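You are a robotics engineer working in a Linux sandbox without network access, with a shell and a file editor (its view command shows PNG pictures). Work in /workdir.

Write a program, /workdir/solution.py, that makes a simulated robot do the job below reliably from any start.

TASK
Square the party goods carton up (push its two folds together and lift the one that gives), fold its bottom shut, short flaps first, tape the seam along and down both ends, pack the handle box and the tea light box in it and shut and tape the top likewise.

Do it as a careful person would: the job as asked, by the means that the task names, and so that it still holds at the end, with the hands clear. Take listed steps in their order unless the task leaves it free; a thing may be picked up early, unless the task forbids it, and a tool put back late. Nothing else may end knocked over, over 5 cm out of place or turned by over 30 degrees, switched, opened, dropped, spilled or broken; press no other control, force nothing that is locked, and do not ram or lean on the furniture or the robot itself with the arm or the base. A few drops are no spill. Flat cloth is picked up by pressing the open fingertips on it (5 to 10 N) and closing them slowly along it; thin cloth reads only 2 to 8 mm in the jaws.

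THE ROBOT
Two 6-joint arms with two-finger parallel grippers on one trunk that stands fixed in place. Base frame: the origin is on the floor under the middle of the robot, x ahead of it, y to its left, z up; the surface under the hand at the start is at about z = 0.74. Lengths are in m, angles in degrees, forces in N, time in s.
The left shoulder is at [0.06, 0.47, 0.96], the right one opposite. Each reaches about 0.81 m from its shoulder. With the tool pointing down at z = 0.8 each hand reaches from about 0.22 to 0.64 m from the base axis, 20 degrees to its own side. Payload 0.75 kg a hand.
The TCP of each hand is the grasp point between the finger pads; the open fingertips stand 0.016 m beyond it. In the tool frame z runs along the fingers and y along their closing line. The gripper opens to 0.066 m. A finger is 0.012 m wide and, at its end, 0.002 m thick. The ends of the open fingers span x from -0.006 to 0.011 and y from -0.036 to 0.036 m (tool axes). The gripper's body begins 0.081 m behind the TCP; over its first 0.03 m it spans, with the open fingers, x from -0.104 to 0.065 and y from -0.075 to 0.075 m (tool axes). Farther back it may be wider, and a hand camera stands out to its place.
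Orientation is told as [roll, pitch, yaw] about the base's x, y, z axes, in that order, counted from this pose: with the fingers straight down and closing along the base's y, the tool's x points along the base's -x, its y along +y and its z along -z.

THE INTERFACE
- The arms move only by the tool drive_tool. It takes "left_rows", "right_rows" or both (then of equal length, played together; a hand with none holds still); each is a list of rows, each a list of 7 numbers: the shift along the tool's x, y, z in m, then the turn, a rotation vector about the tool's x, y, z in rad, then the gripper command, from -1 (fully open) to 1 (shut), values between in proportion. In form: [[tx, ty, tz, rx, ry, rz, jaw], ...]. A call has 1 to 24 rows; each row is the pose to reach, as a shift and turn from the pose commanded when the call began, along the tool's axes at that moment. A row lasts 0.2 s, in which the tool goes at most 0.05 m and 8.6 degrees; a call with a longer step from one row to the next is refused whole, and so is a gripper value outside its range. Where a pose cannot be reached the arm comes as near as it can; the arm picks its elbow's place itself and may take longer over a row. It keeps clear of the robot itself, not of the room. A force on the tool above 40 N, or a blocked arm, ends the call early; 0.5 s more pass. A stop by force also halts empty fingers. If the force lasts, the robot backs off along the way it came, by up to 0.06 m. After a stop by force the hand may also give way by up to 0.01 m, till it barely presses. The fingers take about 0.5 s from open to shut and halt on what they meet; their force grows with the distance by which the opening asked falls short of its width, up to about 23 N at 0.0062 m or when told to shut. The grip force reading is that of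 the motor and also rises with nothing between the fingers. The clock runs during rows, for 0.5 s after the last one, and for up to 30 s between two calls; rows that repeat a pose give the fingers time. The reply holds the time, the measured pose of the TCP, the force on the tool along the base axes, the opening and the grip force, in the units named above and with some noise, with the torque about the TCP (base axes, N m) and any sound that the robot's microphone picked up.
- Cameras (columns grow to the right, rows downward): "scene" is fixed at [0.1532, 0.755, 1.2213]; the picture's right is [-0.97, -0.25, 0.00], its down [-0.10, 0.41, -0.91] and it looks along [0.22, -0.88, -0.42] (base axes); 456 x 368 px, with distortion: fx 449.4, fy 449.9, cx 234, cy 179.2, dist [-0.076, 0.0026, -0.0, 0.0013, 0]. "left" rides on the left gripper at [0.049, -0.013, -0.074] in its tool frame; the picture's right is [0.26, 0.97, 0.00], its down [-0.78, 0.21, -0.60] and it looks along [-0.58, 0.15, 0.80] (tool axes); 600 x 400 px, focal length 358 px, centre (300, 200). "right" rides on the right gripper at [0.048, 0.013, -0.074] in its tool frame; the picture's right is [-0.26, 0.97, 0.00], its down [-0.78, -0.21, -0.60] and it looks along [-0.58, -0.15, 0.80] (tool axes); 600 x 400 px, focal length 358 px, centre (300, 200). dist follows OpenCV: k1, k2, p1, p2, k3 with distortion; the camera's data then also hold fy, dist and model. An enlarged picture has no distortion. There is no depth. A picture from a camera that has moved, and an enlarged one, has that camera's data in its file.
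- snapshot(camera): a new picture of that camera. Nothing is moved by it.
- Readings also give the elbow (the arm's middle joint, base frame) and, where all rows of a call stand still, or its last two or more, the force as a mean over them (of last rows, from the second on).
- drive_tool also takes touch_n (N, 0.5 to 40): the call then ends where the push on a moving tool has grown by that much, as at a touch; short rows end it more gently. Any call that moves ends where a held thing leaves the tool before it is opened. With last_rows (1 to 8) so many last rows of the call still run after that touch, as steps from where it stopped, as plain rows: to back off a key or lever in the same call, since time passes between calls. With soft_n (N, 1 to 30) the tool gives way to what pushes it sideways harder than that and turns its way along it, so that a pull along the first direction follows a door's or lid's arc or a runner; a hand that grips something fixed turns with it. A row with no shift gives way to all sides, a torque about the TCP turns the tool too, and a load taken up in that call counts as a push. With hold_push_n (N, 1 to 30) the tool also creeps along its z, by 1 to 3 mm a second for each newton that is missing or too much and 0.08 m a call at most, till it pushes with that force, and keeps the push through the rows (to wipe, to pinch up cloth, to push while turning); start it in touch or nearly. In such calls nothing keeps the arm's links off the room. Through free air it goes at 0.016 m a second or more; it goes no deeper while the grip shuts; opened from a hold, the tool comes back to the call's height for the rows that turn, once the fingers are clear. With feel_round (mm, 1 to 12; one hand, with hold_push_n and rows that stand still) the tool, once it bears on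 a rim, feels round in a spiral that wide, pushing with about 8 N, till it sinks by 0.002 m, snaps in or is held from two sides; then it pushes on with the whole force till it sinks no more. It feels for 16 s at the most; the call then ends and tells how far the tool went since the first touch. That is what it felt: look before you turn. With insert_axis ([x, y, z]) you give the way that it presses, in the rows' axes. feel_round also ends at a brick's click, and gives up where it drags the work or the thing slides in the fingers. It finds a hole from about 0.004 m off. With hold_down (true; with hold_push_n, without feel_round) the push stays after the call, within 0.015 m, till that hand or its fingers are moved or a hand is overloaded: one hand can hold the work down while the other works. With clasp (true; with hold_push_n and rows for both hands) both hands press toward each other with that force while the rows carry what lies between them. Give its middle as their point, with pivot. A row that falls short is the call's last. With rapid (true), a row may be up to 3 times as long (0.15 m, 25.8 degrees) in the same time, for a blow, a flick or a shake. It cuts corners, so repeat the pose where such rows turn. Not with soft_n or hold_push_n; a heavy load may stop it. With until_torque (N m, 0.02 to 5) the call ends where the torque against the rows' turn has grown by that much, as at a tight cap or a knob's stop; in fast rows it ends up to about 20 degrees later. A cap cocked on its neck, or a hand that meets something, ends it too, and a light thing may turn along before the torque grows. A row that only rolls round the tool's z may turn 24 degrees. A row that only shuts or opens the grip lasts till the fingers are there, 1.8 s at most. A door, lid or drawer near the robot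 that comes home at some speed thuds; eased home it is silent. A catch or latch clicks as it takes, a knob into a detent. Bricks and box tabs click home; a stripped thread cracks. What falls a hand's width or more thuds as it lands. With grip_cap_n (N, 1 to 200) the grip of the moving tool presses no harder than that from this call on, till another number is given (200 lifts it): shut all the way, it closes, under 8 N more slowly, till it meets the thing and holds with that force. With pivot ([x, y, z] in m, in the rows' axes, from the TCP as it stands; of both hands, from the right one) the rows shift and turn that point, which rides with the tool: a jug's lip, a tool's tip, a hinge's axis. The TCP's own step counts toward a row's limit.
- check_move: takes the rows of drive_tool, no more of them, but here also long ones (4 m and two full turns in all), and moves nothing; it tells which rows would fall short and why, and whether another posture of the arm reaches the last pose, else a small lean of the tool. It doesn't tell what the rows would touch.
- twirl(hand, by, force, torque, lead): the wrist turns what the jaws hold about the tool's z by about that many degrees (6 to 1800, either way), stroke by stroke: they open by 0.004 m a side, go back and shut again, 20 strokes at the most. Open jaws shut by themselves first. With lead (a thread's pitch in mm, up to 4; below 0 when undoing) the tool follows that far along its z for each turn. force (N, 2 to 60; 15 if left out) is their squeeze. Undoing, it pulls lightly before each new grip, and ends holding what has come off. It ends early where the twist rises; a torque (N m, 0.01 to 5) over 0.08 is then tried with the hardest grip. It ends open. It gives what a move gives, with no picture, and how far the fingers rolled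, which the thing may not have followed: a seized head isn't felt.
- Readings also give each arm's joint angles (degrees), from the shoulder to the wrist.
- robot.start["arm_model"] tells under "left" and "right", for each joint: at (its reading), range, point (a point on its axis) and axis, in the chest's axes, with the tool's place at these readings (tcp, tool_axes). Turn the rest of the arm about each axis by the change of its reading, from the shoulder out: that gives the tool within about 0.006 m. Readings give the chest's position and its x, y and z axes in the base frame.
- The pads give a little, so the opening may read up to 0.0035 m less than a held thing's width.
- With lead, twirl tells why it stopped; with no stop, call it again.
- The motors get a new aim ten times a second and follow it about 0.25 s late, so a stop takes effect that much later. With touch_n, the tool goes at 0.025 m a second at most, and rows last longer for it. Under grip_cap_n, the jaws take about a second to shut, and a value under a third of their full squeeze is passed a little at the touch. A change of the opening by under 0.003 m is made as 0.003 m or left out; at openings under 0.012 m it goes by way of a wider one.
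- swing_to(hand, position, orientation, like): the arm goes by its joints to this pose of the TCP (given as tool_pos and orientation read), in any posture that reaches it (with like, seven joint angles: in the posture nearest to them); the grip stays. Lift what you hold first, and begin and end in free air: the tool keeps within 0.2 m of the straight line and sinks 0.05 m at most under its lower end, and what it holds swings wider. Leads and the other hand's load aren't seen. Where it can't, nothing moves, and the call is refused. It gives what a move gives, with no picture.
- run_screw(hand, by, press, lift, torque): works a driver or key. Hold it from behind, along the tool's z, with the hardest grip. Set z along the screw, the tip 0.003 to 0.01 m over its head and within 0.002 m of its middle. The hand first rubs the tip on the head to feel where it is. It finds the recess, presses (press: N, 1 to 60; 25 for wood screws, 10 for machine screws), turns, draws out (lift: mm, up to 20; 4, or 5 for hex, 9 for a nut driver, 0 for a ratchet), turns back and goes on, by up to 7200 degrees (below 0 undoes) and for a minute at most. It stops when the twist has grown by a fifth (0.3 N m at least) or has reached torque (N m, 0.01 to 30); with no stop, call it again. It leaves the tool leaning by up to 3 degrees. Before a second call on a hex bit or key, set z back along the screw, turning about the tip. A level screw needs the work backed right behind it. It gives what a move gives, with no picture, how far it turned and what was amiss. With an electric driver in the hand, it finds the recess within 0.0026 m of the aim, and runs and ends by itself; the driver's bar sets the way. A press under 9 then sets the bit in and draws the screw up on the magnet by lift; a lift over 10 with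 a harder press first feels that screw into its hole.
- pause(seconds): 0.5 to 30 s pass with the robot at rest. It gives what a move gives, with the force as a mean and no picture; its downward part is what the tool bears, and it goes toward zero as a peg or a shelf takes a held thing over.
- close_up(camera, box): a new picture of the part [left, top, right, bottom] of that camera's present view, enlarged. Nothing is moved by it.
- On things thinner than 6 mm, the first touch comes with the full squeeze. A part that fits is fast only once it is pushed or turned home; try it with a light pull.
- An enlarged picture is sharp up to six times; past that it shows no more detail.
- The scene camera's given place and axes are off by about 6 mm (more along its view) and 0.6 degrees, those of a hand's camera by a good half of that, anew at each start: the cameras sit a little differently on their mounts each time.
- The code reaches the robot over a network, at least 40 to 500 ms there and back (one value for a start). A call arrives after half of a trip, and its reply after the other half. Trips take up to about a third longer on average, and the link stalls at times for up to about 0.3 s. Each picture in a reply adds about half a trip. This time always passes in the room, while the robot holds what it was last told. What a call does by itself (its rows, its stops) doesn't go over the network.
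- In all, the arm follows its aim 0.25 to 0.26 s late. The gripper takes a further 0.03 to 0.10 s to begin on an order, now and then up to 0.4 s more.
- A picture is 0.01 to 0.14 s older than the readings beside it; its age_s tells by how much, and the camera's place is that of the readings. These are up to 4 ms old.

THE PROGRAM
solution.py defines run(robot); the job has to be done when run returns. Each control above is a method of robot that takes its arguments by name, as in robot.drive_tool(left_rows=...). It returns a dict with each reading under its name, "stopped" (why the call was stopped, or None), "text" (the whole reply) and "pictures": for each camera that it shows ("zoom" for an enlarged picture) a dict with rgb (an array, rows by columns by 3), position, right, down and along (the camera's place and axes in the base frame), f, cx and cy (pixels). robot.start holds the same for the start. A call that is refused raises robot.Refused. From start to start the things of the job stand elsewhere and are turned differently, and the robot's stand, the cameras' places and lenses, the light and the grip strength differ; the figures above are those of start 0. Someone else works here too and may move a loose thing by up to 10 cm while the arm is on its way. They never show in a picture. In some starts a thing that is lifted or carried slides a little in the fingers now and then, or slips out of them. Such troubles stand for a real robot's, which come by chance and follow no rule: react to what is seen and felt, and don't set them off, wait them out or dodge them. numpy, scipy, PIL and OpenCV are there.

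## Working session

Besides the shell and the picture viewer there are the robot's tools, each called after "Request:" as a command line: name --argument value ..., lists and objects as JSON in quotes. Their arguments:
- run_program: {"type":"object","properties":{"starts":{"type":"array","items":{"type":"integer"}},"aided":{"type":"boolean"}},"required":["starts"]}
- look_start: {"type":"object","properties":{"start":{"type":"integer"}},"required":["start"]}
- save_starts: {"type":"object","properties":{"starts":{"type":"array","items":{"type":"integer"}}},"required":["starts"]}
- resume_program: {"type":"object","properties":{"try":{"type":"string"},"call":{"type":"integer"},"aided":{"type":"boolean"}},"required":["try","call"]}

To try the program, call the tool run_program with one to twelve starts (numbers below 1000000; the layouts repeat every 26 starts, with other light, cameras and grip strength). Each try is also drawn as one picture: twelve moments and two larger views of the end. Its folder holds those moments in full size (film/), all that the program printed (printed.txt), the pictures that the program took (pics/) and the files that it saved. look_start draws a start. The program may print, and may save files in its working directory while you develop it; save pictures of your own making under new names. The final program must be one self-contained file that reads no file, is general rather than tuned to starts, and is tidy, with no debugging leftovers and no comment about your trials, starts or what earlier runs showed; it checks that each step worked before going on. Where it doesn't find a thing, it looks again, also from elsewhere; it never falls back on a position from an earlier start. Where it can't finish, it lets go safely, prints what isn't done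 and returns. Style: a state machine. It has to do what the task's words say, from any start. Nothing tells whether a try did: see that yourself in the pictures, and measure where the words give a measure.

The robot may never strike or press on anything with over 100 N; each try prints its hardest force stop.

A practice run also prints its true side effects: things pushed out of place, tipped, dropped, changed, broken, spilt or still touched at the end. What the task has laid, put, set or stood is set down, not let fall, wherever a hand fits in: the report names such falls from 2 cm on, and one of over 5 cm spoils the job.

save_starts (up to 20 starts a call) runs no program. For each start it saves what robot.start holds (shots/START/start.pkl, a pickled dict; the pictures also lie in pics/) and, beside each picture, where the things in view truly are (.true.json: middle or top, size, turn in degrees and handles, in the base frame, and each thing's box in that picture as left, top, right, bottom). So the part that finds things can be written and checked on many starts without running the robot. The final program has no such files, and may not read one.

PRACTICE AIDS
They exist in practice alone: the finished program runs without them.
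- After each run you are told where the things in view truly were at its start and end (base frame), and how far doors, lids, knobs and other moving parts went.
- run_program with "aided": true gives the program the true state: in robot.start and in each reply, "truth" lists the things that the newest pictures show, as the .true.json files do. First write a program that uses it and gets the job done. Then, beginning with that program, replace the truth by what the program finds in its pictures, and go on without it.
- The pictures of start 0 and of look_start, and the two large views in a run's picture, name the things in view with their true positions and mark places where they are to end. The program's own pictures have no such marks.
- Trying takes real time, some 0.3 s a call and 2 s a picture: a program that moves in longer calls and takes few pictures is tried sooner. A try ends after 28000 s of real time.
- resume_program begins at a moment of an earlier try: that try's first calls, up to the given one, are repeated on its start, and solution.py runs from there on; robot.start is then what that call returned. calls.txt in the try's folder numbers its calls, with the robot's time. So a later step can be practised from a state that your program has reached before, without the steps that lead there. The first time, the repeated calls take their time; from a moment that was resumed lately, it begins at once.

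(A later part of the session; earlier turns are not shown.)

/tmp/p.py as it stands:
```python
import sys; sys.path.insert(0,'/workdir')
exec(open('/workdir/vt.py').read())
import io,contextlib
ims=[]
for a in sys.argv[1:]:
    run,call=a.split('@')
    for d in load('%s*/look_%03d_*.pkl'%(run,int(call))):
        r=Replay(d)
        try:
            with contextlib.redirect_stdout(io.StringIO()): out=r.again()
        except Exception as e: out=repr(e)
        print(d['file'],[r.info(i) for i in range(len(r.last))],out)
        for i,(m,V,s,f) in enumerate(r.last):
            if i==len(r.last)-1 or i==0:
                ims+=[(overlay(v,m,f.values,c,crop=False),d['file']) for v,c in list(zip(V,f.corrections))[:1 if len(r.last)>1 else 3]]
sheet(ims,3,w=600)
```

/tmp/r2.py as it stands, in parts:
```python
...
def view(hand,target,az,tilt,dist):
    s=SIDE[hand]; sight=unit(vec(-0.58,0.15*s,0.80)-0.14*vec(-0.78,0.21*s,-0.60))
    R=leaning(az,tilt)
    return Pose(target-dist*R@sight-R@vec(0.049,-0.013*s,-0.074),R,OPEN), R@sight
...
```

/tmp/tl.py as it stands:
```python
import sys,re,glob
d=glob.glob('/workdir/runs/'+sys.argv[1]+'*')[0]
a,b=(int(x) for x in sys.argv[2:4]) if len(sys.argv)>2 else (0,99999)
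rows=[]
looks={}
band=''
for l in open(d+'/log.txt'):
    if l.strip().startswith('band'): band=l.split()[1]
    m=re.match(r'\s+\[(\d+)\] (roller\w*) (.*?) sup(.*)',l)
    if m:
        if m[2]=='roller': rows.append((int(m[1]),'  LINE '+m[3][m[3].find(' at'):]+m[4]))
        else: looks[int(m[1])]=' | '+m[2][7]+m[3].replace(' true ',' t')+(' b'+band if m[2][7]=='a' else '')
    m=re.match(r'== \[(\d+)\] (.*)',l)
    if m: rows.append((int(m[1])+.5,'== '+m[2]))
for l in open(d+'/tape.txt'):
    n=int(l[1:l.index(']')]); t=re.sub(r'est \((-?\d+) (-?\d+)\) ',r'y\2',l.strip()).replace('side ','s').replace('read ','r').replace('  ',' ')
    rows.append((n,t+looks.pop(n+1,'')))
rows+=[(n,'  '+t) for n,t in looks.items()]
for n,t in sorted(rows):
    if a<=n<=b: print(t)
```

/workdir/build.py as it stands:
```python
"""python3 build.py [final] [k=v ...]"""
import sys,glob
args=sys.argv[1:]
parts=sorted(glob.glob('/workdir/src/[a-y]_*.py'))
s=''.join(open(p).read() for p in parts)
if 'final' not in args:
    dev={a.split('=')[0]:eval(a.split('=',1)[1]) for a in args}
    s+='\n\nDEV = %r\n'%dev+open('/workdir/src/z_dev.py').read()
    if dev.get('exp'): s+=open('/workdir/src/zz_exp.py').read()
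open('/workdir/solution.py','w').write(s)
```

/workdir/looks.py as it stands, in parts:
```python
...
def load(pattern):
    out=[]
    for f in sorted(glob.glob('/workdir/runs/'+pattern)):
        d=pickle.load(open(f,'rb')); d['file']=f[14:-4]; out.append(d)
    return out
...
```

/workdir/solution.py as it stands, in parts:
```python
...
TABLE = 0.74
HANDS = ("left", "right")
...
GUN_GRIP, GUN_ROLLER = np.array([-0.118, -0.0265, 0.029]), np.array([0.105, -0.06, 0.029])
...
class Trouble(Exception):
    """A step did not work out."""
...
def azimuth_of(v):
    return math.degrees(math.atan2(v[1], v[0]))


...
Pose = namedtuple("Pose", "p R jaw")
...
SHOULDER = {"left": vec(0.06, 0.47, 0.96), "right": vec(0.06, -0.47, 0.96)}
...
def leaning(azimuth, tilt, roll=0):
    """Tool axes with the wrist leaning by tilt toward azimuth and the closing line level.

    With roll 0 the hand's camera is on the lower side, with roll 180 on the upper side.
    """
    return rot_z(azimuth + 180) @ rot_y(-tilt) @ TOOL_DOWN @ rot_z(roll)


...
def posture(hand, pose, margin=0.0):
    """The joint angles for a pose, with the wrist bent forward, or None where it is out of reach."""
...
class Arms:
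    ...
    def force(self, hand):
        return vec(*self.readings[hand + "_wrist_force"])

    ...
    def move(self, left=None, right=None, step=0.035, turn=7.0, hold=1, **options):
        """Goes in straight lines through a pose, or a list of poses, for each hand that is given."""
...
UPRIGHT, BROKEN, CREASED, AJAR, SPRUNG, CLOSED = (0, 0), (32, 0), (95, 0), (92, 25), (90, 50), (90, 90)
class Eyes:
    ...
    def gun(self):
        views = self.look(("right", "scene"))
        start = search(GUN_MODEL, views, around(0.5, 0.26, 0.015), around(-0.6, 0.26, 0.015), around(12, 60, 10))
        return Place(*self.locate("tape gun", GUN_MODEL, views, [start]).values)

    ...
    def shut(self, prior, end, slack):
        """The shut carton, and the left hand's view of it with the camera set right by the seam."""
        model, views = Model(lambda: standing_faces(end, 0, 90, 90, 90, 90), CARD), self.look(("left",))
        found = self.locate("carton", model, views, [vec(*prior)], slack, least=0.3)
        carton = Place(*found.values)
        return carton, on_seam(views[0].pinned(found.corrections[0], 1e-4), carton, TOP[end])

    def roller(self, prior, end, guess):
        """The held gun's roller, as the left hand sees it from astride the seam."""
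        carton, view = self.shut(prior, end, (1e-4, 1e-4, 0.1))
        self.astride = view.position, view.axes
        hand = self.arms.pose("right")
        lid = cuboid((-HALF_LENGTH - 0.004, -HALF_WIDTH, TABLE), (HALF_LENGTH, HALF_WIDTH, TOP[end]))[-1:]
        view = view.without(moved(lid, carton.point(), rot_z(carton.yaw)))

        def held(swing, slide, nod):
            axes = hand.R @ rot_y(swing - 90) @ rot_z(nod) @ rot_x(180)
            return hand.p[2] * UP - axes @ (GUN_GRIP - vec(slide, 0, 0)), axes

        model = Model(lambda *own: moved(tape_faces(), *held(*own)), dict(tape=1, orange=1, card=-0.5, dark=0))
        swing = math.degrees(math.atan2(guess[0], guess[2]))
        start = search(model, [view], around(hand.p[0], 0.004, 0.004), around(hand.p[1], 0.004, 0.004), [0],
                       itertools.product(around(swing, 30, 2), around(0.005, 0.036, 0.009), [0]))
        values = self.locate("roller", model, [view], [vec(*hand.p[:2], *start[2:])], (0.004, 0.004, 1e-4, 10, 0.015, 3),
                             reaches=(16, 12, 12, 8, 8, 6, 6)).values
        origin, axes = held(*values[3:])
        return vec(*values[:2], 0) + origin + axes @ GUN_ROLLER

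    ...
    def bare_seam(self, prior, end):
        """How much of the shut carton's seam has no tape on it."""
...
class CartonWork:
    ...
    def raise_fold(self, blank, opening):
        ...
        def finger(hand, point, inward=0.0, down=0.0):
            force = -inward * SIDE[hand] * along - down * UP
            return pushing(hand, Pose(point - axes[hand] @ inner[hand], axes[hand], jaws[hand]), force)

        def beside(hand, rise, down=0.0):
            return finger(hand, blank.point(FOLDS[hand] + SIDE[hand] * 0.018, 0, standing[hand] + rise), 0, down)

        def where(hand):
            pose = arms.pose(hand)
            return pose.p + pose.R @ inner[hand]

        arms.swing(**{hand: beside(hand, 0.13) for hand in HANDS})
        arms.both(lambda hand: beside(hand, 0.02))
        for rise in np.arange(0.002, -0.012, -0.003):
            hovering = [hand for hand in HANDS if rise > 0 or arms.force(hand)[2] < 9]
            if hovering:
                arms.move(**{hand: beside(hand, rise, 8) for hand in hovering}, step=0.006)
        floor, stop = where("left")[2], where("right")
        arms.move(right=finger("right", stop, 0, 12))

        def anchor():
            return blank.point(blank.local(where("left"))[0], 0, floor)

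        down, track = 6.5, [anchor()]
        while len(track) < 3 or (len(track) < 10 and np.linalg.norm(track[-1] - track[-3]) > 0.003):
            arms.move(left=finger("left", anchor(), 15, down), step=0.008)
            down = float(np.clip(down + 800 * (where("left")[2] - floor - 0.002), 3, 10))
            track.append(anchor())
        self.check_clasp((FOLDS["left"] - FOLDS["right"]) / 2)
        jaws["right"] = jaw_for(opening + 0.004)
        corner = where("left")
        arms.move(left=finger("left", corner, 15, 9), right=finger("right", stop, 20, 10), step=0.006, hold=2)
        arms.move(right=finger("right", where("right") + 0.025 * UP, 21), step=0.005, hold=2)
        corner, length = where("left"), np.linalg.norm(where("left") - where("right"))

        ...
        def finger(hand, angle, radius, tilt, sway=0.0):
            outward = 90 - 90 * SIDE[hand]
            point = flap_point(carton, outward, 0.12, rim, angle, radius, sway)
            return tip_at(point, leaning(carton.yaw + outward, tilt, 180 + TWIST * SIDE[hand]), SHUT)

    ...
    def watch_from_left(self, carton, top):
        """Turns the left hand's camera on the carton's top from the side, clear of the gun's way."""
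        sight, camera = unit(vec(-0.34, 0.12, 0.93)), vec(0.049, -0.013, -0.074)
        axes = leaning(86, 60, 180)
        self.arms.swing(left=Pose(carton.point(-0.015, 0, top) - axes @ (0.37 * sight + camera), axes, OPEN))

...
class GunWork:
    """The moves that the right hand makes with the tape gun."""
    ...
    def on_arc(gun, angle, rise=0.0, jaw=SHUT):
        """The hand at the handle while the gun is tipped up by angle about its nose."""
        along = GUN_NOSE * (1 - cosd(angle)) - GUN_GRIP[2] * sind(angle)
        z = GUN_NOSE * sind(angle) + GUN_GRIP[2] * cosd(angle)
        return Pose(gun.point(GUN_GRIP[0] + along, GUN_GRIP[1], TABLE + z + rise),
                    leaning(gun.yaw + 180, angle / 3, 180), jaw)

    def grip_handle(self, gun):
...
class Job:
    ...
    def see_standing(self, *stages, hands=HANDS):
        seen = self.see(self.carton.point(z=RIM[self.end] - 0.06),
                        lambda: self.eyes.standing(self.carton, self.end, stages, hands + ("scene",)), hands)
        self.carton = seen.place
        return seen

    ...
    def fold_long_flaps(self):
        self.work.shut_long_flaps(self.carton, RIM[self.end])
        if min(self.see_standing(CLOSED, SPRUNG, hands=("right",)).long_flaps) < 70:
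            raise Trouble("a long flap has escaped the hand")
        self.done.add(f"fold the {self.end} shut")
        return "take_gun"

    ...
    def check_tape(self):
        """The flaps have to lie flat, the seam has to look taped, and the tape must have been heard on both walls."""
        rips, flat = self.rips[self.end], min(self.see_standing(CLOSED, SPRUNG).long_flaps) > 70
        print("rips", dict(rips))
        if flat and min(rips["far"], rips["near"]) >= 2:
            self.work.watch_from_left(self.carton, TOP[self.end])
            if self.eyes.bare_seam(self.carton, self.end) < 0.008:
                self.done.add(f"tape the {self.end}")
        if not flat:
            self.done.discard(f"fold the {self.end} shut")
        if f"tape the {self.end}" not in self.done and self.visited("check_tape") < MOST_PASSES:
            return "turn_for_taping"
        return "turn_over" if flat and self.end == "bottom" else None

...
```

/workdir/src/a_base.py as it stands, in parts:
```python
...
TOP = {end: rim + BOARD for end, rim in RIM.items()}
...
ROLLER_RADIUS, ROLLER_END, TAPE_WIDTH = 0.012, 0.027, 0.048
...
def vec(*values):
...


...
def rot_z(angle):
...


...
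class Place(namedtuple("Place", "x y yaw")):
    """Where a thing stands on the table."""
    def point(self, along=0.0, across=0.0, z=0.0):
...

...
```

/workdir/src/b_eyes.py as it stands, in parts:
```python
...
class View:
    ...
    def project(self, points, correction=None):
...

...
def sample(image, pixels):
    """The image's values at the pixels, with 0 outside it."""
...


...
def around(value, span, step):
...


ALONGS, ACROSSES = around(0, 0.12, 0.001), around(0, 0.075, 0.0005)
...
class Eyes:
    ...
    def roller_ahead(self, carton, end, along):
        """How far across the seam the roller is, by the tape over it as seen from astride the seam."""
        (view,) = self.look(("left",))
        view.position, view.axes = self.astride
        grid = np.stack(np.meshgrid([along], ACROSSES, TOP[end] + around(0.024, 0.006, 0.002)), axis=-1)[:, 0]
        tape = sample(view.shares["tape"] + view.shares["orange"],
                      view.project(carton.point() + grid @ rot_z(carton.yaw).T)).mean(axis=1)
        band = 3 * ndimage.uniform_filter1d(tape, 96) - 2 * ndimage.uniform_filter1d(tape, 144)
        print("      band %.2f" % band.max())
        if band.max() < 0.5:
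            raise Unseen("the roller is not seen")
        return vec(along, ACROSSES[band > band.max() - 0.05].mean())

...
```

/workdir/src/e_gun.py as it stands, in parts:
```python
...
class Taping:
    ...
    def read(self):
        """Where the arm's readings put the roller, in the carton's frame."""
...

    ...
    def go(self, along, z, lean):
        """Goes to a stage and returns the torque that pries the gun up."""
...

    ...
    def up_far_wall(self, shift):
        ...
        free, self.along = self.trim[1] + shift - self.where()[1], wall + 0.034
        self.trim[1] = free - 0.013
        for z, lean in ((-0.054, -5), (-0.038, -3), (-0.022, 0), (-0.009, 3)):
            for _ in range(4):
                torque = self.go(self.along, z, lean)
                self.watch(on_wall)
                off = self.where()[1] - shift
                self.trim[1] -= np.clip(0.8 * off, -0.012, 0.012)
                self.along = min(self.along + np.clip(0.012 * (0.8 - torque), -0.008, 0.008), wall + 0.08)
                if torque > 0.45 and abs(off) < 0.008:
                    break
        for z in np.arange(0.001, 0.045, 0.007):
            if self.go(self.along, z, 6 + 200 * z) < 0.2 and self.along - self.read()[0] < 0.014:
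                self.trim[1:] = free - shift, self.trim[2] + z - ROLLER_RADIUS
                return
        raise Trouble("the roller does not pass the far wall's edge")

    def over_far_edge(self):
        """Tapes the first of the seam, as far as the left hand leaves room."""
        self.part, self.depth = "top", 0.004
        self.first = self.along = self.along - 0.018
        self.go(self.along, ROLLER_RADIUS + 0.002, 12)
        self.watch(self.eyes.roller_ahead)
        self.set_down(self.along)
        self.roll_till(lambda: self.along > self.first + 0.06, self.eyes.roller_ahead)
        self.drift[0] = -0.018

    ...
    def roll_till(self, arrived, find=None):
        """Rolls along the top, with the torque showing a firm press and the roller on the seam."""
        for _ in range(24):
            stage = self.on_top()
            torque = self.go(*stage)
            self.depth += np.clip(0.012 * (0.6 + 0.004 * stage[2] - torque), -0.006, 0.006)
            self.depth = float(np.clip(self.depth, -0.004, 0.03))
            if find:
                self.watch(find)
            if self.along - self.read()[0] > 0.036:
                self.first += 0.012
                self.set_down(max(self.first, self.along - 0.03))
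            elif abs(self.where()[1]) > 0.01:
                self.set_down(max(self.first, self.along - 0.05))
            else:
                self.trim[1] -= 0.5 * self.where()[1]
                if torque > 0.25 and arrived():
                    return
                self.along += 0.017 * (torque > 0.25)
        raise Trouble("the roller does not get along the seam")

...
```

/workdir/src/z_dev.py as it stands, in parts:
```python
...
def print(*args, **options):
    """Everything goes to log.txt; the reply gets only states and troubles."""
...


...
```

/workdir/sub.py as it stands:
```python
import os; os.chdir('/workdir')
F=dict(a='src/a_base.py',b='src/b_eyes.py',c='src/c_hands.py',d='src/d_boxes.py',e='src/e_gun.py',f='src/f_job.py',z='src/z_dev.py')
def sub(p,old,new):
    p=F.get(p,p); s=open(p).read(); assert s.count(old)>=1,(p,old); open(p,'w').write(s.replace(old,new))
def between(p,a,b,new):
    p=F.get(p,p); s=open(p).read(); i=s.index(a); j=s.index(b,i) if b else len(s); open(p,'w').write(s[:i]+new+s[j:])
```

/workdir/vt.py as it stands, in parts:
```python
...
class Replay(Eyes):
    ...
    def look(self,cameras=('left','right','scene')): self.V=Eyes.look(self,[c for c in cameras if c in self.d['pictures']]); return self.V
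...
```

View /workdir/view/a.png

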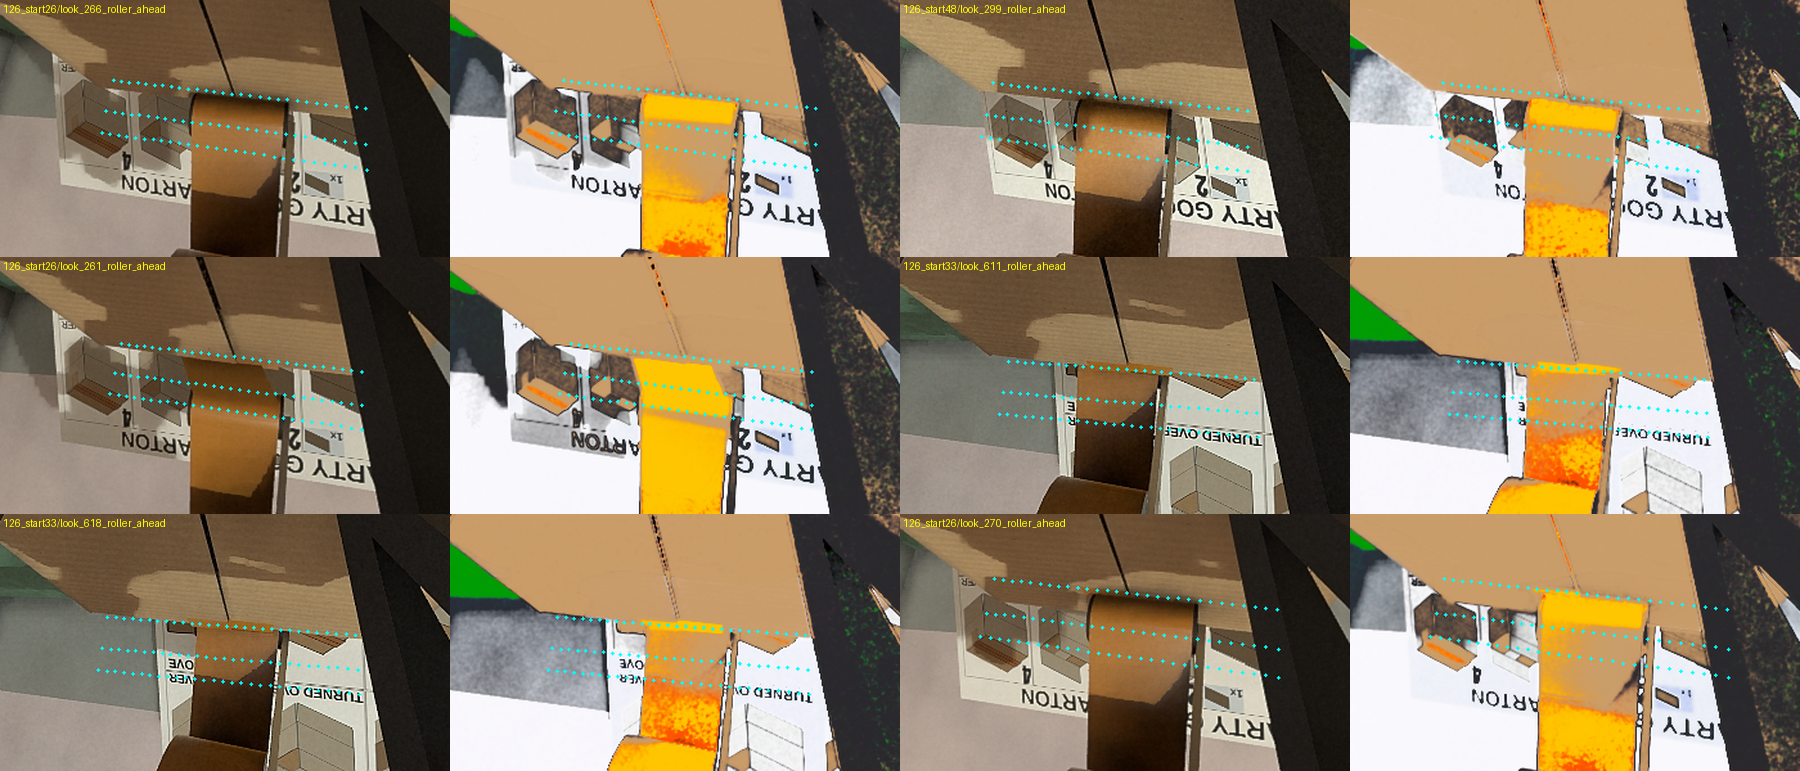

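```bash
cd /workdir; cat > /tmp/rb.py <<'EOF'
import sys; sys.path.insert(0,'/workdir')
exec(open('/workdir/vt.py').read())
D=load('12[06]_*/look_*_roller_ahead.pkl'); print(len(D))
out=[]
for d in D:
    r=Replay(d); (view,)=r.look(('left',)); view.position,view.axes=r.astride
    carton=Place(*d['args'][0][2]); end,along=d['args'][1:]
    res=[]
    for zs,card in ((around(0.024,0.006,0.002),0),(around(0.03,0.02,0.002),0.3),(around(0.024,0.014,0.002),0.5)):
        grid = np.stack(np.meshgrid([along], ACROSSES, TOP[end] + zs), axis=-1)[:, 0]
        tape = sample(view.shares["tape"] + view.shares["orange"]+card*view.shares['card'], view.project(carton.point() + grid @ rot_z(carton.yaw).T)).mean(axis=1)
        band = 3 * ndimage.uniform_filter1d(tape, 96) - 2 * ndimage.uniform_filter1d(tape, 144)
        res+=[band.max(),ACROSSES[band > band.max() - 0.05].mean()*1e3]
    out.append(res+[along])
A=np.array(out); good=A[:,0]>0.9
for k in (2,4):
    print('min',np.sort(A[:,k])[:8].round(2),'diff on good: wall',(A[:,k+1]-A[:,1])[good&(A[:,6]<-0.13)].mean().round(1),(A[:,k+1]-A[:,1])[good&(A[:,6]<-0.13)].std().round(1),'top',(A[:,k+1]-A[:,1])[good&(A[:,6]>-0.13)].mean().round(1),(A[:,k+1]-A[:,1])[good&(A[:,6]>-0.13)].std().round(1))
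print(A[A[:,0]<0.5][:12].round(2))
EOF
python3 /tmp/rb.py; python3 /tmp/tl.py 126_start33 575 625| cut -c1-150;  python3 /tmp/tl.py 126_start48 236 270| cut -c1-150
```

```text
144
min [0.69 0.69 0.7  0.71 0.71 0.72 0.72 0.72] diff on good: wall 0.9 1.4 top -1.4 1.0
min [0.86 0.88 0.89 0.89 0.9  0.9  0.91 0.92] diff on good: wall 0.2 0.9 top -1.0 0.8
[[ 0.24  9.    0.85 -4.5   0.98 -4.   -0.09]
 [ 0.37  6.5   0.81 -5.25  1.01 -4.75 -0.08]
 [ 0.45  3.75  0.82 -7.25  1.02 -7.   -0.06]
 [ 0.33  9.75  0.84 -1.5   1.02 -1.25 -0.1 ]
 [ 0.24  2.75  0.72 -1.75  0.9  -1.25 -0.1 ]
 [ 0.28  0.25  0.71 -2.75  0.9  -2.5  -0.09]
 [ 0.35 -0.    0.8  -3.25  0.94 -3.25 -0.07]
 [ 0.23  2.25  0.71 -0.5   0.88 -0.25 -0.1 ]
 [ 0.23  1.25  0.69 -1.5   0.86 -1.5  -0.08]
 [ 0.29  0.    0.74 -3.    0.89 -3.   -0.07]
 [ 0.27  5.25  0.74 -0.75  0.89 -0.75 -0.1 ]
 [ 0.31  3.    0.75 -1.5   0.91 -1.75 -0.09]]
== top tape_far_end t=984
  LINE  at (-164 11 899) hand (94 32 210) 0.55 0.90
[591] (-166 25 11) s-6 r(-164 -2 22) y-2 T-0.01 w21.7
[592] (-156 -54 3) s-6 r(-155 -3 -52) y-3 T-0.08 w21.7 | a(-155 -3) b1.61
[594] (-102 -54 -5) s-16 r(-123 -0 -54) y-1 T1.06 w22.0 rip | a(-136 -1) b1.60
[596] (-105 -38 -3) s-15 r(-122 1 -49) y-0 T0.49 w22.0 | a(-136 -2) b1.53
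[598] (-101 -22 0) s-14 r(-121 3 -36) y0 T0.61 w22.0 rip | a(-136 -4) b1.30
[600] (-99 -9 3) s-10 r(-120 6 -21) y-1 T0.72 w22.4 rip | a(-136 -0) b1.47
[602] (-97 1 6) s-10 r(-120 6 -11) y-0 T0.64 w22.4
[603] (-97 8 8) s-10 r(-114 2 1) y-4 T0.36 w22.4
[604] (-97 15 9) s-10 r(-111 -1 7) y-6 T0.13 w22.4
[605] (-115 14 12) s-3 r(-117 2 6) y-4 T-0.13 w22.0 | a(-117 -1) b1.51
[607] (-115 20 17) s-3 r(-118 2 13) y-1 T-0.16 w21.7
[608] (-115 18 17) s-2 r(-120 4 12) y1 T-0.14 w21.7
[609] (-103 4 17) s-2 r(-123 10 6) y6 T0.54 w21.7 rip
[610] (-87 -10 17) s-2 r(-112 15 -12) y12 T0.71 w22.7 rip | aUNSEEN b0.39
[612] (-115 20 17) s-2 r(-112 3 20) y0 T-0.11 w21.7
[613] (-115 18 17) s-14 r(-114 -8 18) y-11 T-0.20 w21.7
[614] (-103 4 17) s-14 r(-115 -13 13) y-16 T0.41 w21.7
[615] (-87 -10 17) s-14 r(-111 0 -7) y-3 T0.68 w22.7 | aUNSEEN b0.34
[617] (-70 -10 17) s-12 r(-110 11 -10) y8 T1.32 w22.7 | aUNSEEN b0.48
== top recover t=1015
== top return_gun t=1032
== bottom take_gun t=508
== bottom tape_far_end t=562
  LINE  at (-163 -8 972) hand (78 34 217) 0.50 0.86
  LINE  at (-164 1 980) hand (78 34 215) 0.43 0.81
[262] (-166 25 11) s-4 r(-165 -0 22) y-0 T-0.02 w21.9
[263] (-156 -54 3) s-4 r(-154 -0 -61) y-0 T-0.11 w21.9 | a(-154 3) b1.61
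[265] (-102 -54 -5) s-20 r(-122 -5 -57) y-2 T0.97 w21.9 | a(-136 -3) b1.60
[267] (-104 -38 -3) s-17 r(-121 -5 -48) y-2 T0.47 w21.9 | a(-136 -3) b1.45
[269] (-100 -22 0) s-15 r(-119 -3 -38) y-2 T0.71 w22.1 | a(-136 -6) b1.28
```

```bash
cd /workdir; python3 - <<'EOF'
from sub import *
sub('b', '''TOP[end] + around(0.024, 0.006, 0.002)), axis=-1)[:, 0]
        tape = sample(view.shares["tape"] + view.shares["orange"],
''', '''TOP[end] + around(0.024, 0.014, 0.002)), axis=-1)[:, 0]
        tape = sample(view.shares["tape"] + view.shares["orange"] + 0.5 * view.shares["card"],
''')
sub('b', "if band.max() < 0.5:", "if band.max() < 0.6:")
sub('b', '''by the tape over it as seen from astride the seam."""''', '''by the tape over it, which glare may pale to card's colour."""''')
sub('e', "np.clip(0.012 * (0.8 - torque), -0.008, 0.008), wall + 0.08)\n                if torque > 0.45", "np.clip(0.012 * (0.95 - torque), -0.008, 0.008), wall + 0.08)\n                if torque > 0.55")
sub('e', '''< 0.2 and self.along - self.read()[0] < 0.014:
                self.trim[1:] = free - shift, self.trim[2] + z - ROLLER_RADIUS
''', '''< 0.1 and self.along - self.read()[0] < 0.012:
                self.trim[1:] = free - shift, self.trim[2] + self.read()[2] - ROLLER_RADIUS - 0.002
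''')
sub('e', '''self.first = self.along = self.along - 0.018
        self.go(self.along, ROLLER_RADIUS + 0.002, 12)''', '''self.first = self.along = min(self.along - 0.012, -0.103)
        self.go(self.along, ROLLER_RADIUS + 0.006, 12)''')
sub('e', '''            if self.along - self.read()[0] > 0.036:
                self.first += 0.012
''', '''            lag, _, lift = self.read() - vec(self.along, 0, stage[1])
            if lag < -0.036 or (torque > 0.45 and lift < 0.008 and self.along < -0.05):
                self.first += 0.012
''')
EOF
grep -n -B6 -A3 "escaped" runs/126_start33/log.txt runs/126_start48/log.txt | grep "standing\|escaped the hand$" | cut -c1-220; grep -n -B3 -A8 "cannot reach" runs/126_start33/log.txt | cut -c1-220 | head -30; grep "span\|lying" runs/126_start47/log.txt | cut -c1-150
```

```text
runs/126_start33/log.txt-46-   [171] standing (365 -149 167.1)err(5 -5 -0.9) skew -2 short [95. 95.] long [31. 15.] | bbf=14 fbf=31 lbf=90 lw=88 rbf=91 sup 0.89 0.89 0.88
runs/126_start33/log.txt-48-   [184] standing (356 -178 170.1)err(1 -4 -0.9) skew -2 short [90. 88.] long [52. 69.] | bbf=90 btf=-5 fbf=53 ftf=10 lbf=90 lw=88 rbf=90 sup 0.76 0.79
runs/126_start33/log.txt:50:fold_long_flaps: a long flap has escaped the hand
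runs/126_start48/log.txt-49-   [187] standing (367 -140 166.9)err(8 -1 -1.1) skew -3 short [92. 93.] long [27. 24.] | bbf=17 fbf=28 lbf=93 lw=88 rbf=92 sup 0.38 0.78 0.74
runs/126_start48/log.txt-51-   [200] standing (363 -159 166.8)err(4 -5 -1.2) skew -1 short [88. 85.] long [61. 53.] | bbf=90 btf=-6 fbf=90 ftf=7 lbf=93 lw=88 rbf=92 sup 0.74 0.79
runs/126_start48/log.txt:53:fold_long_flaps: a long flap has escaped the hand
runs/126_start48/log.txt-58-   [207] standing (351 -132 163.5)err(5 0 0.5) skew -3 short [89. 92.] long [55. 50.] | bbf=53 fbf=54 lbf=93 lw=88 rbf=92 sup 0.60 0.80 0.82
runs/126_start48/log.txt-60-   [220] standing (353 -146 161.8)err(5 -7 -1.2) skew -2 short [87. 83.] long [79. 53.] | bbf=90 btf=-4 fbf=90 ftf=6 lbf=93 lw=88 rbf=92 sup 0.85 0.86
runs/126_start48/log.txt:62:fold_long_flaps: a long flap has escaped the hand
171-   [563] standing (391 -112 165.8)err(2 -1 0.8) skew 2 short [88. 86.] long [95. 93.] | btf=90 ftf=90 ltf=90 lw=88 rtf=90 sup 0.95 0.86
172-== [563] top take_gun t=926
173-   [566] gun (463 -525 -8.3) sup 0.78
174:   !! ('the right hand cannot reach [ 0.342 -0.534  0.929]',) [('take_gun', 1925), ('take', 1444), ('grip_handle', 1428), ('swing', 324)]
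175:take_gun: the right hand cannot reach [ 0.342 -0.534  0.929]
176-== [566] top recover t=932
177-   left [ 0.3212 -0.0917  0.8858] [70.5, 42.5, 0.0, 63.4, -22.3, 50.9, 43.8] [-4.9, 9.2, 23.6] 0.0661
178-   right [ 0.3041 -0.2238  1.0906] [53.2, 0.0, 0.0, 85.4, -14.0, 98.9, 106.6] [-3.5, -5.4, -2.4] 0.0655
179-== [567] top take_gun t=938
180-   [570] gun (463 -525 -7.4) sup 0.77
181-   [574] gun_below (474 -544 -5.4)err(9 -10 -1.4) sup 0.95 0.93
182-   [577] gun_below (471 -537 -5.0)err(5 -4 -1.0) sup 0.94 0.94
183-== [587] top tape_far_end t=984
   [60] lying (414 -76 110.3)err(-7 -4 0.3) open 2 lw=2 sup 0.92
   [70] lying (389 -79 100.1)err(-14 -9 0.1) open 2 lw=2 sup 0.93
   [80] lying (388 -78 96.0)err(-14 -7 0.0) open 2 lw=2 sup 0.93
span -0.0445
   [106] lying (383 -72 96.1)err(-19 -1 0.1) open -1  sup 0.95
span -0.043
   [132] lying (383 -72 96.1)err(-19 -1 0.1) open -1  sup 0.95
span -0.0433
   [158] lying (383 -72 96.1)err(-19 -1 0.1) open -1  sup 0.95
span -0.0429
   [184] lying (383 -72 96.1)err(-18 -2 0.1) open -1  sup 0.95
span -0.0429
```

```bash
cd /workdir; grep "raise_fold" runs/126_start47/trace.txt | head -14 | cut -c1-170; echo; grep "raise_fold" runs/126_start39/trace.txt | head -18 | cut -c1-170
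```

```text
[81] raise_fold:988 l (373 63 865) d(0 4 -5) F(0 -0 3) w0 r (421 -390 877) d(0 3 2) F(1 -0 2) w20   
[82] raise_fold:989 l (373 64 757) d(0 4 -3) F(1 -0 4) w0 r (423 -389 767) d(3 4 3) F(1 -0 4) w20   
[83] raise_fold:993 l (373 65 746) d(4 1 15) F(-12 17 34) w0 r (419 -389 745) d(2 4 3) F(0 -0 3) w20   
[84] raise_fold:993 r (419 -389 745) d(2 4 6) F(-2 -1 6) w20   
[85] raise_fold:993 l (373 63 747) d(5 -1 22) F(-4 5 8) w0 r (419 -389 744) d(2 4 8) F(-3 -3 10) w20   
[86] raise_fold:993 l (374 63 747) d(5 -1 25) F(-4 7 13) w0   
[87] raise_fold:995 r (419 -389 744) d(6 0 7) F(3 -2 8) w20   
[88] raise_fold:1002 l (358 50 754) d(3 4 6) F(5 -4 -6) w0   
[89] raise_fold:1002 l (358 40 760) d(4 3 17) F(-5 6 3) w0   
[90] raise_fold:1002 l (359 29 761) d(5 3 18) F(-5 6 3) w0   
[91] raise_fold:1002 l (360 19 761) d(5 3 18) F(-5 7 3) w0   
[92] raise_fold:1002 l (359 10 760) d(4 3 17) F(-6 7 2) w0   
[93] raise_fold:1002 l (361 -0 760) d(5 3 18) F(-6 7 3) w0   
[94] raise_fold:1002 l (360 -10 759) d(4 3 17) F(-6 7 2) w0   

[89] raise_fold:988 l (392 142 875) d(2 -2 5) F(2 -0 3) w0 r (386 -307 879) d(0 4 4) F(1 0 4) w20   
[90] raise_fold:989 l (392 142 766) d(2 -2 6) F(0 1 3) w0 r (388 -307 770) d(2 4 5) F(2 0 4) w20   
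[91] raise_fold:993 l (390 144 746) d(5 -4 13) F(-3 5 16) w0 r (384 -308 750) d(2 4 8) F(-5 -3 17) w19   
[92] raise_fold:995 r (384 -308 750) d(6 1 7) F(4 -4 11) w19   
[93] raise_fold:1002 l (369 124 746) d(-2 1 1) F(-4 3 1) w0   
[94] raise_fold:1002 l (377 112 748) d(6 10 1) F(-8 11 8) w0   
[95] raise_fold:1002 l (383 110 748) d(13 19 1) F(-10 19 11) w0   
[96] raise_fold:1002 l (384 109 748) d(15 21 1) F(-10 21 12) w0   
[97] raise_fold:1002 l (385 109 748) d(15 21 1) F(-10 21 12) w0   
[98] raise_fold:1008 l (385 110 748) d(22 20 3) F(-3 15 12) w0 r (384 -311 750) d(15 -28 3) F(-4 -23 15) w19   
[99] raise_fold:1009 r (383 -309 770) d(10 -26 -7) F(5 -17 -6) w21   
[100] raise_fold:1017 l (386 112 746) d(17 15 2) F(2 9 7) w0 r (379 -272 851) d(4 -12 -3) F(2 -8 2) w23   
[101] raise_fold:1022 l (386 112 746) d(14 12 3) F(-1 10 9) w0 r (379 -250 873) d(2 -10 -6) F(-1 -6 -2) w23   
[102] raise_fold:1024 l (393 113 749) d(17 7 6) F(2 5 6) w0   
[103] raise_fold:1025 r (382 -105 908) d(4 -13 -2) F(-8 -14 0) w22   
[104] raise_fold:1026 l (393 113 749) d(10 3 3) F(2 2 1) w0 r (383 -105 906) d(1 -7 -1) F(-7 -10 -1) w23   
[105] raise_fold:1029 l (385 251 992) d(-2 0 -7) F(1 -1 -4) w0   
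[106] raise_fold:1032 r (383 -16 879) d(-2 4 9) F(-3 -2 6) w24   
```

```bash
cd /workdir; python3 /tmp/p.py 126_start48@200 126_start48@220 126_start33@184 | cut -c1-330; grep "standing" runs/126_start48/log.txt | sed -n 8,12p | cut -c1-200
```

```text
126_start48/look_200_standing ['sup 0.79 [229, 128] spr [7.3 6.8 1.2] rot [1.6 0.5] sw [-0.6  0.9] ds [ -4. -18.  -8.]'] Standing(place=Place(x=np.float64(0.3626596838481293), y=np.float64(-0.15877521812921874), yaw=np.float64(166.7732237191691)), skew=np.float64(-0.8782443033100393), short_flaps=array([88.488, 84.674]), long_fl
126_start48/look_220_standing ['sup 0.86 [238, 120] spr [6.9 6.6 1.1] rot [1.4 0.5] sw [-0.5  0.8] ds [  2. -28.  -2.]'] Standing(place=Place(x=np.float64(0.35267053010446464), y=np.float64(-0.14637919697569265), yaw=np.float64(161.8375048255052)), skew=np.float64(-2.472357027935118), short_flaps=array([87.139, 83.482]), long_fl
126_start33/look_184_standing ['sup 0.79 [168, 178] spr [6.5 6.5 1.3] rot [3.1 0.3] sw [-0.4 -0.1] ds [ 5. -1.  3.]'] Standing(place=Place(x=np.float64(0.3555166059877063), y=np.float64(-0.17838462914301698), yaw=np.float64(170.1033894529343)), skew=np.float64(-2.438914702918954), short_flaps=array([90.   , 87.654]), long_flaps=
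   [207] standing (351 -132 163.5)err(5 0 0.5) skew -3 short [89. 92.] long [55. 50.] | bbf=53 fbf=54 lbf=93 lw=88 rbf=92 sup 0.60 0.80 0.82
   [220] standing (353 -146 161.8)err(5 -7 -1.2) skew -2 short [87. 83.] long [79. 53.] | bbf=90 btf=-4 fbf=90 ftf=6 lbf=93 lw=88 rbf=92 sup 0.85 0.86
   [227] standing (342 -133 158.8)err(4 -4 -0.2) skew -3 short [90. 84.] long [56. 39.] | bbf=53 fbf=54 lbf=93 lw=88 rbf=92 sup 0.57 0.31 0.79
   [239] standing (340 -143 155.6)err(3 -5 -2.4) skew 0 short [76. 83.] long [96. 92.] | bbf=90 btf=-7 fbf=90 ftf=8 lbf=93 lw=88 rbf=92 sup 0.60 0.55
   [322] standing (341 -132 158.0)err(2 -3 0.0) skew -3 short [89. 85.] long [95. 90.] | bbf=90 fbf=90 lbf=93 lw=88 rbf=92 sup 0.80 0.74
```

View /workdir/view/a.png

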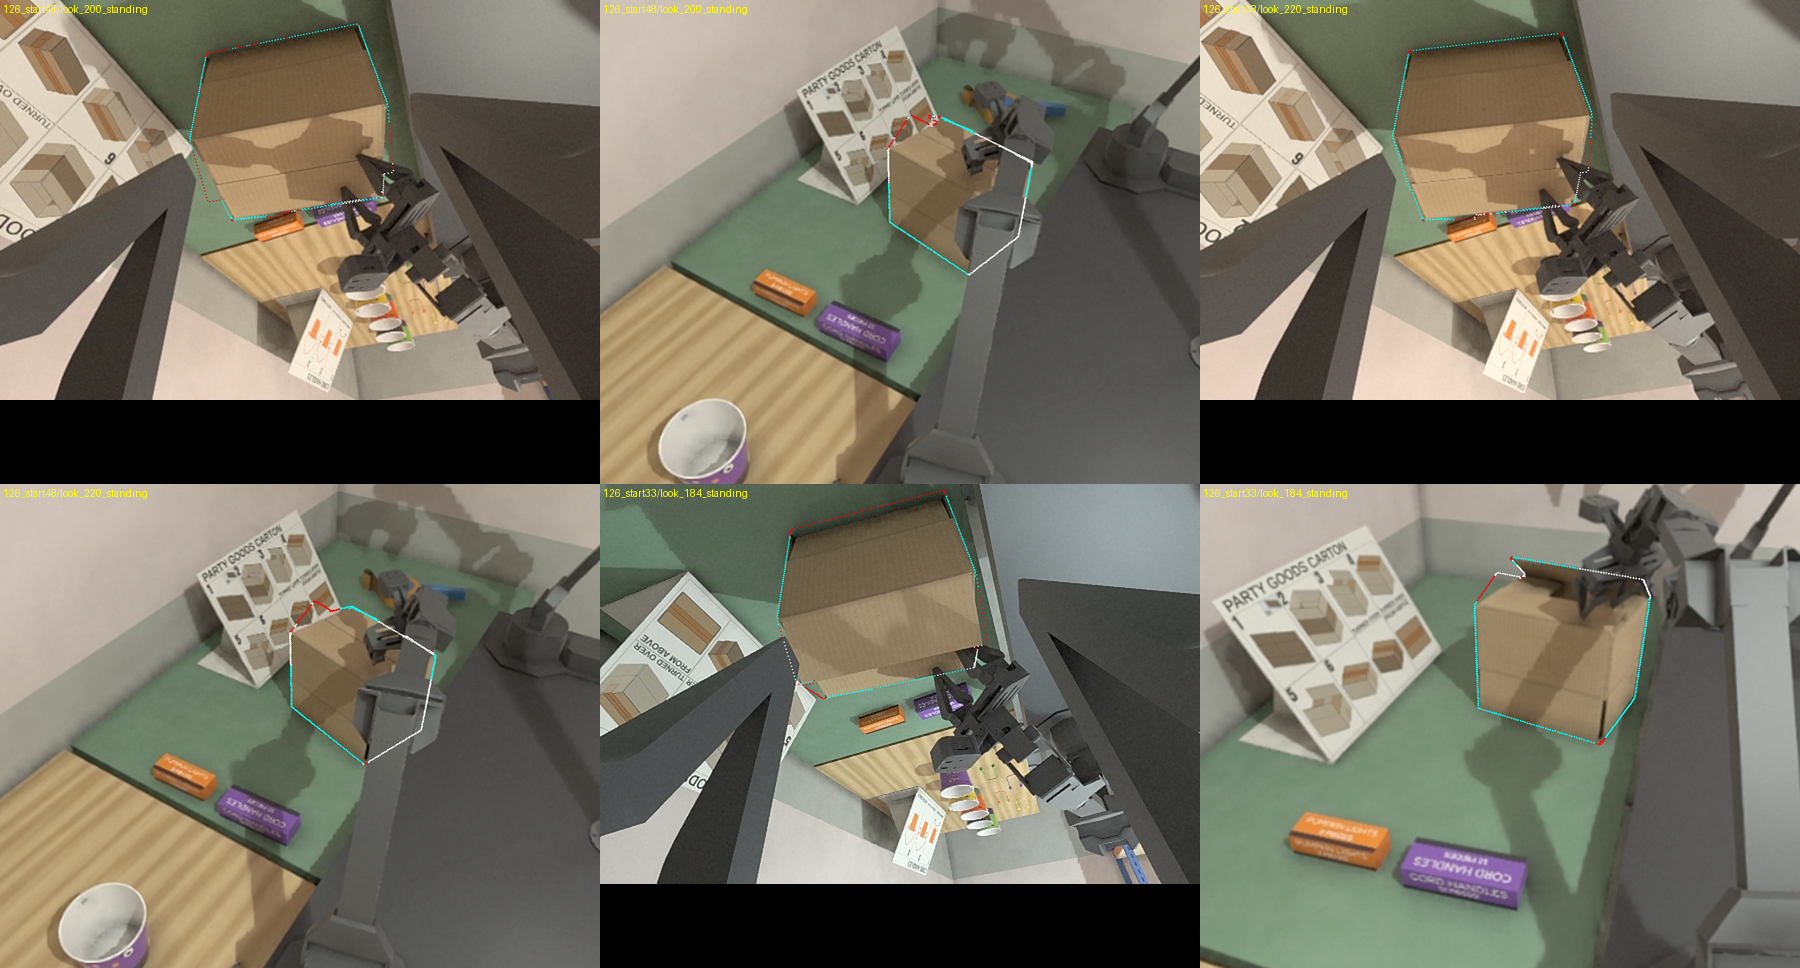

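```bash
cd /workdir; python3 - <<'EOF'
from sub import *
sub('e', '''        """The hand at the handle while the gun is tipped up by angle about its nose."""
''', '''        """The hand at the handle while the gun is tipped up by angle about its nose, and turned if the wrist needs it."""
        handle = gun.point(*GUN_GRIP)
        yaw = max(gun.yaw, azimuth_of(handle - SHOULDER["right"]) + 9)
''')
sub('e', '''        return Pose(gun.point(GUN_GRIP[0] + along, GUN_GRIP[1], TABLE + z + rise),
                    leaning(gun.yaw + 180, angle / 3, 180), jaw)
''', '''        return Pose(Place(*handle[:2], yaw).point(along, 0, TABLE + z + rise), leaning(yaw + 180, angle / 3, 180), jaw)
''')
sub('f', '''        if min(self.see_standing(CLOSED, SPRUNG, hands=("right",)).long_flaps) < 70:
            raise Trouble("a long flap has escaped the hand")
''', '''        self.see_standing(CLOSED, SPRUNG, hands=("right",))
        if not self.eyes.seam_closed(self.carton, self.end):
            raise Trouble("a long flap has escaped the hand")
''')
sub('b', '''    def roller(self, prior, end, guess):''', '''    def seam_closed(self, prior, end):
        """Whether the left hand, astride the seam, sees the two long flaps meet."""
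        try:
            self.shut(prior, end, (1e-4, 1e-4, 0.1))
        except Unseen:
            return False
        return True

    def roller(self, prior, end, guess):''')
sub('f', '''        if flat and min(rips["far"], rips["near"]) >= 2:
            self.work.watch_from_left(self.carton, TOP[self.end])
            if self.eyes.bare_seam(self.carton, self.end) < 0.008:
                self.done.add(f"tape the {self.end}")
''', '''        if min(rips["far"], rips["near"]) >= 2:
            self.work.watch_from_left(self.carton, TOP[self.end])
            with contextlib.suppress(Unseen):
                if self.eyes.bare_seam(self.carton, self.end) < 0.008:
                    self.done.add(f"tape the {self.end}")
                    flat = True
''')
sub('c', '''        for rise in np.arange(0.002, -0.012, -0.003):
            hovering = [hand for hand in HANDS if rise > 0 or arms.force(hand)[2] < 9]
            if hovering:
                arms.move(**{hand: beside(hand, rise, 8) for hand in hovering}, step=0.006)
''', '''        hovering = HANDS
        for rise in np.arange(0.002, -0.012, -0.003):
            if hovering:
                arms.move(**{hand: beside(hand, rise, 8) for hand in hovering}, step=0.006)
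            hovering = [hand for hand in hovering if arms.force(hand)[2] < 9]
''')
sub('c', '''        down, track = 6.5, [anchor()]
''', '''        arms.move(left=finger("left", anchor() - 0.016 * along, 4, 9), step=0.008)
        down, track = 9, [anchor()]
''')
sub('c', "floor - 0.002), 3, 10))", "floor - 0.002), 3, 12))")
EOF
python3 build.py troubles=4
python3 - <<'EOF'
import sys; sys.path.insert(0,'/workdir')
from solution import *
import builtins
for g in (Place(.463,-.525,-8.3),Place(.45,-.48,-15),Place(.4,-.5,-10),Place(.6,-.5,-12)):
    builtins.print([None if (q:=posture('right',GunWork.on_arc(g,a,r))) is None else round(q[5]) for a,r in ((0,.16),(0,0),(20,0),(50,0),(58,0),(60,.07))])
EOF
grep -B6 -A3 "left the tool" runs/126_start26/trace.txt | cut -c1-200; grep -A12 "left the tool" runs/126_start26/log.txt | cut -c1-200 | head -14; ls runs/126_start33/at_1[5-9]* runs/126_start47/at_0[78]*
```

```text
[171, 171, 169, 169, 169, 171]
[171, 171, 169, 169, 169, 171]
[171, 171, 169, 169, 170, 171]
[171, 171, 170, 170, 170, 171]
[32] pick:1296 l (447 112 869) d(-1 2 1) F(-6 5 1) w66   
[34] pick:1295 l (446 114 796) d(3 -1 7) F(-0 -2 3) w66   
[35] pick:1296 l (443 116 789) d(3 -0 6) F(2 -0 3) w66   
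[37] pick:1303 l (442 113 779) d(2 -1 6) F(1 -1 3) w66   
[38] pick:1303 l (443 113 749) d(2 -1 6) F(1 -1 3) w66   
[39] pick:1308 l (442 113 748) d(1 -2 5) F(-3 2 4) w44   
[40] pick:1310 l (438 115 831) d(-2 1 -12) F(4 -3 1) w8 stopped in row 6 (left hand): the held thing left the tool; the commanded pose is now the measured one  
[41] retreat:351 l (438 116 831) d(-0 0 -0) F(1 -1 1) w66   
[42] retreat:361 l (431 122 858) d(-3 2 -12) F(1 -1 -5) w66   
[43] retreat:361 l (430 123 946) d(-1 1 -12) F(1 -1 -4) w66   
   !! ('stopped in row 6 (left hand): the held thing left the tool',) [('make_room', 1798), ('park', 1816), ('pick', 1310), ('drive', 310)]
make_room: stopped in row 6 (left hand): the held thing left the tool
== [40] bottom recover t=60
   left [0.4386 0.1151 0.8474] [42.8, 34.3, 0.0, 81.3, 1.2, 55.8, -6.0] [3.7, -2.7, 0.7] 0.0075
   right [ 0.3429 -0.1606  1.0871] [43.7, 3.4, 0.0, 81.9, 8.3, 82.5, -36.5] [-0.6, -0.3, 0.0] 0.0661
== [45] bottom make_room t=69
   [49] boxes h(542 205 1.7)err(-8 -6 -1.3) t(434 116 -42.9)err(3 -2 0.1) sup 0.90 0.85
park tea light box Place(x=np.float64(0.4344897178306543), y=np.float64(0.11634930870713517), yaw=np.float64(-42.87957103821553)) Grasp(flip=0, pitch=10, roll=0, skew=0, offset=0) Place(x=0.365, y=0.2
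   [53] box_below t(432 119 -45.7)err(1 1 -2.7) sup 0.94 0.94
   [56] box_below t(431 119 -45.9)err(-0 1 -2.9) sup 0.96 0.96
== [65] bottom make_room t=98
   [69] boxes h(544 204 1.7)err(-6 -7 -1.3) t(373 217 0.8)err(5 4 -2.2) sup 0.91 0.95
== [69] bottom place_blank t=102
   [73] lying (264 -117 115.8) open 2 lw=2 sup 0.97
runs/126_start33/at_167_turn_for_taping.pkl
runs/126_start33/at_171_fold_long_flaps.pkl
runs/126_start33/at_184_recover.pkl
runs/126_start33/at_187_turn_for_taping.pkl
runs/126_start47/at_076_place_blank.pkl
runs/126_start47/at_080_square_up.pkl
```

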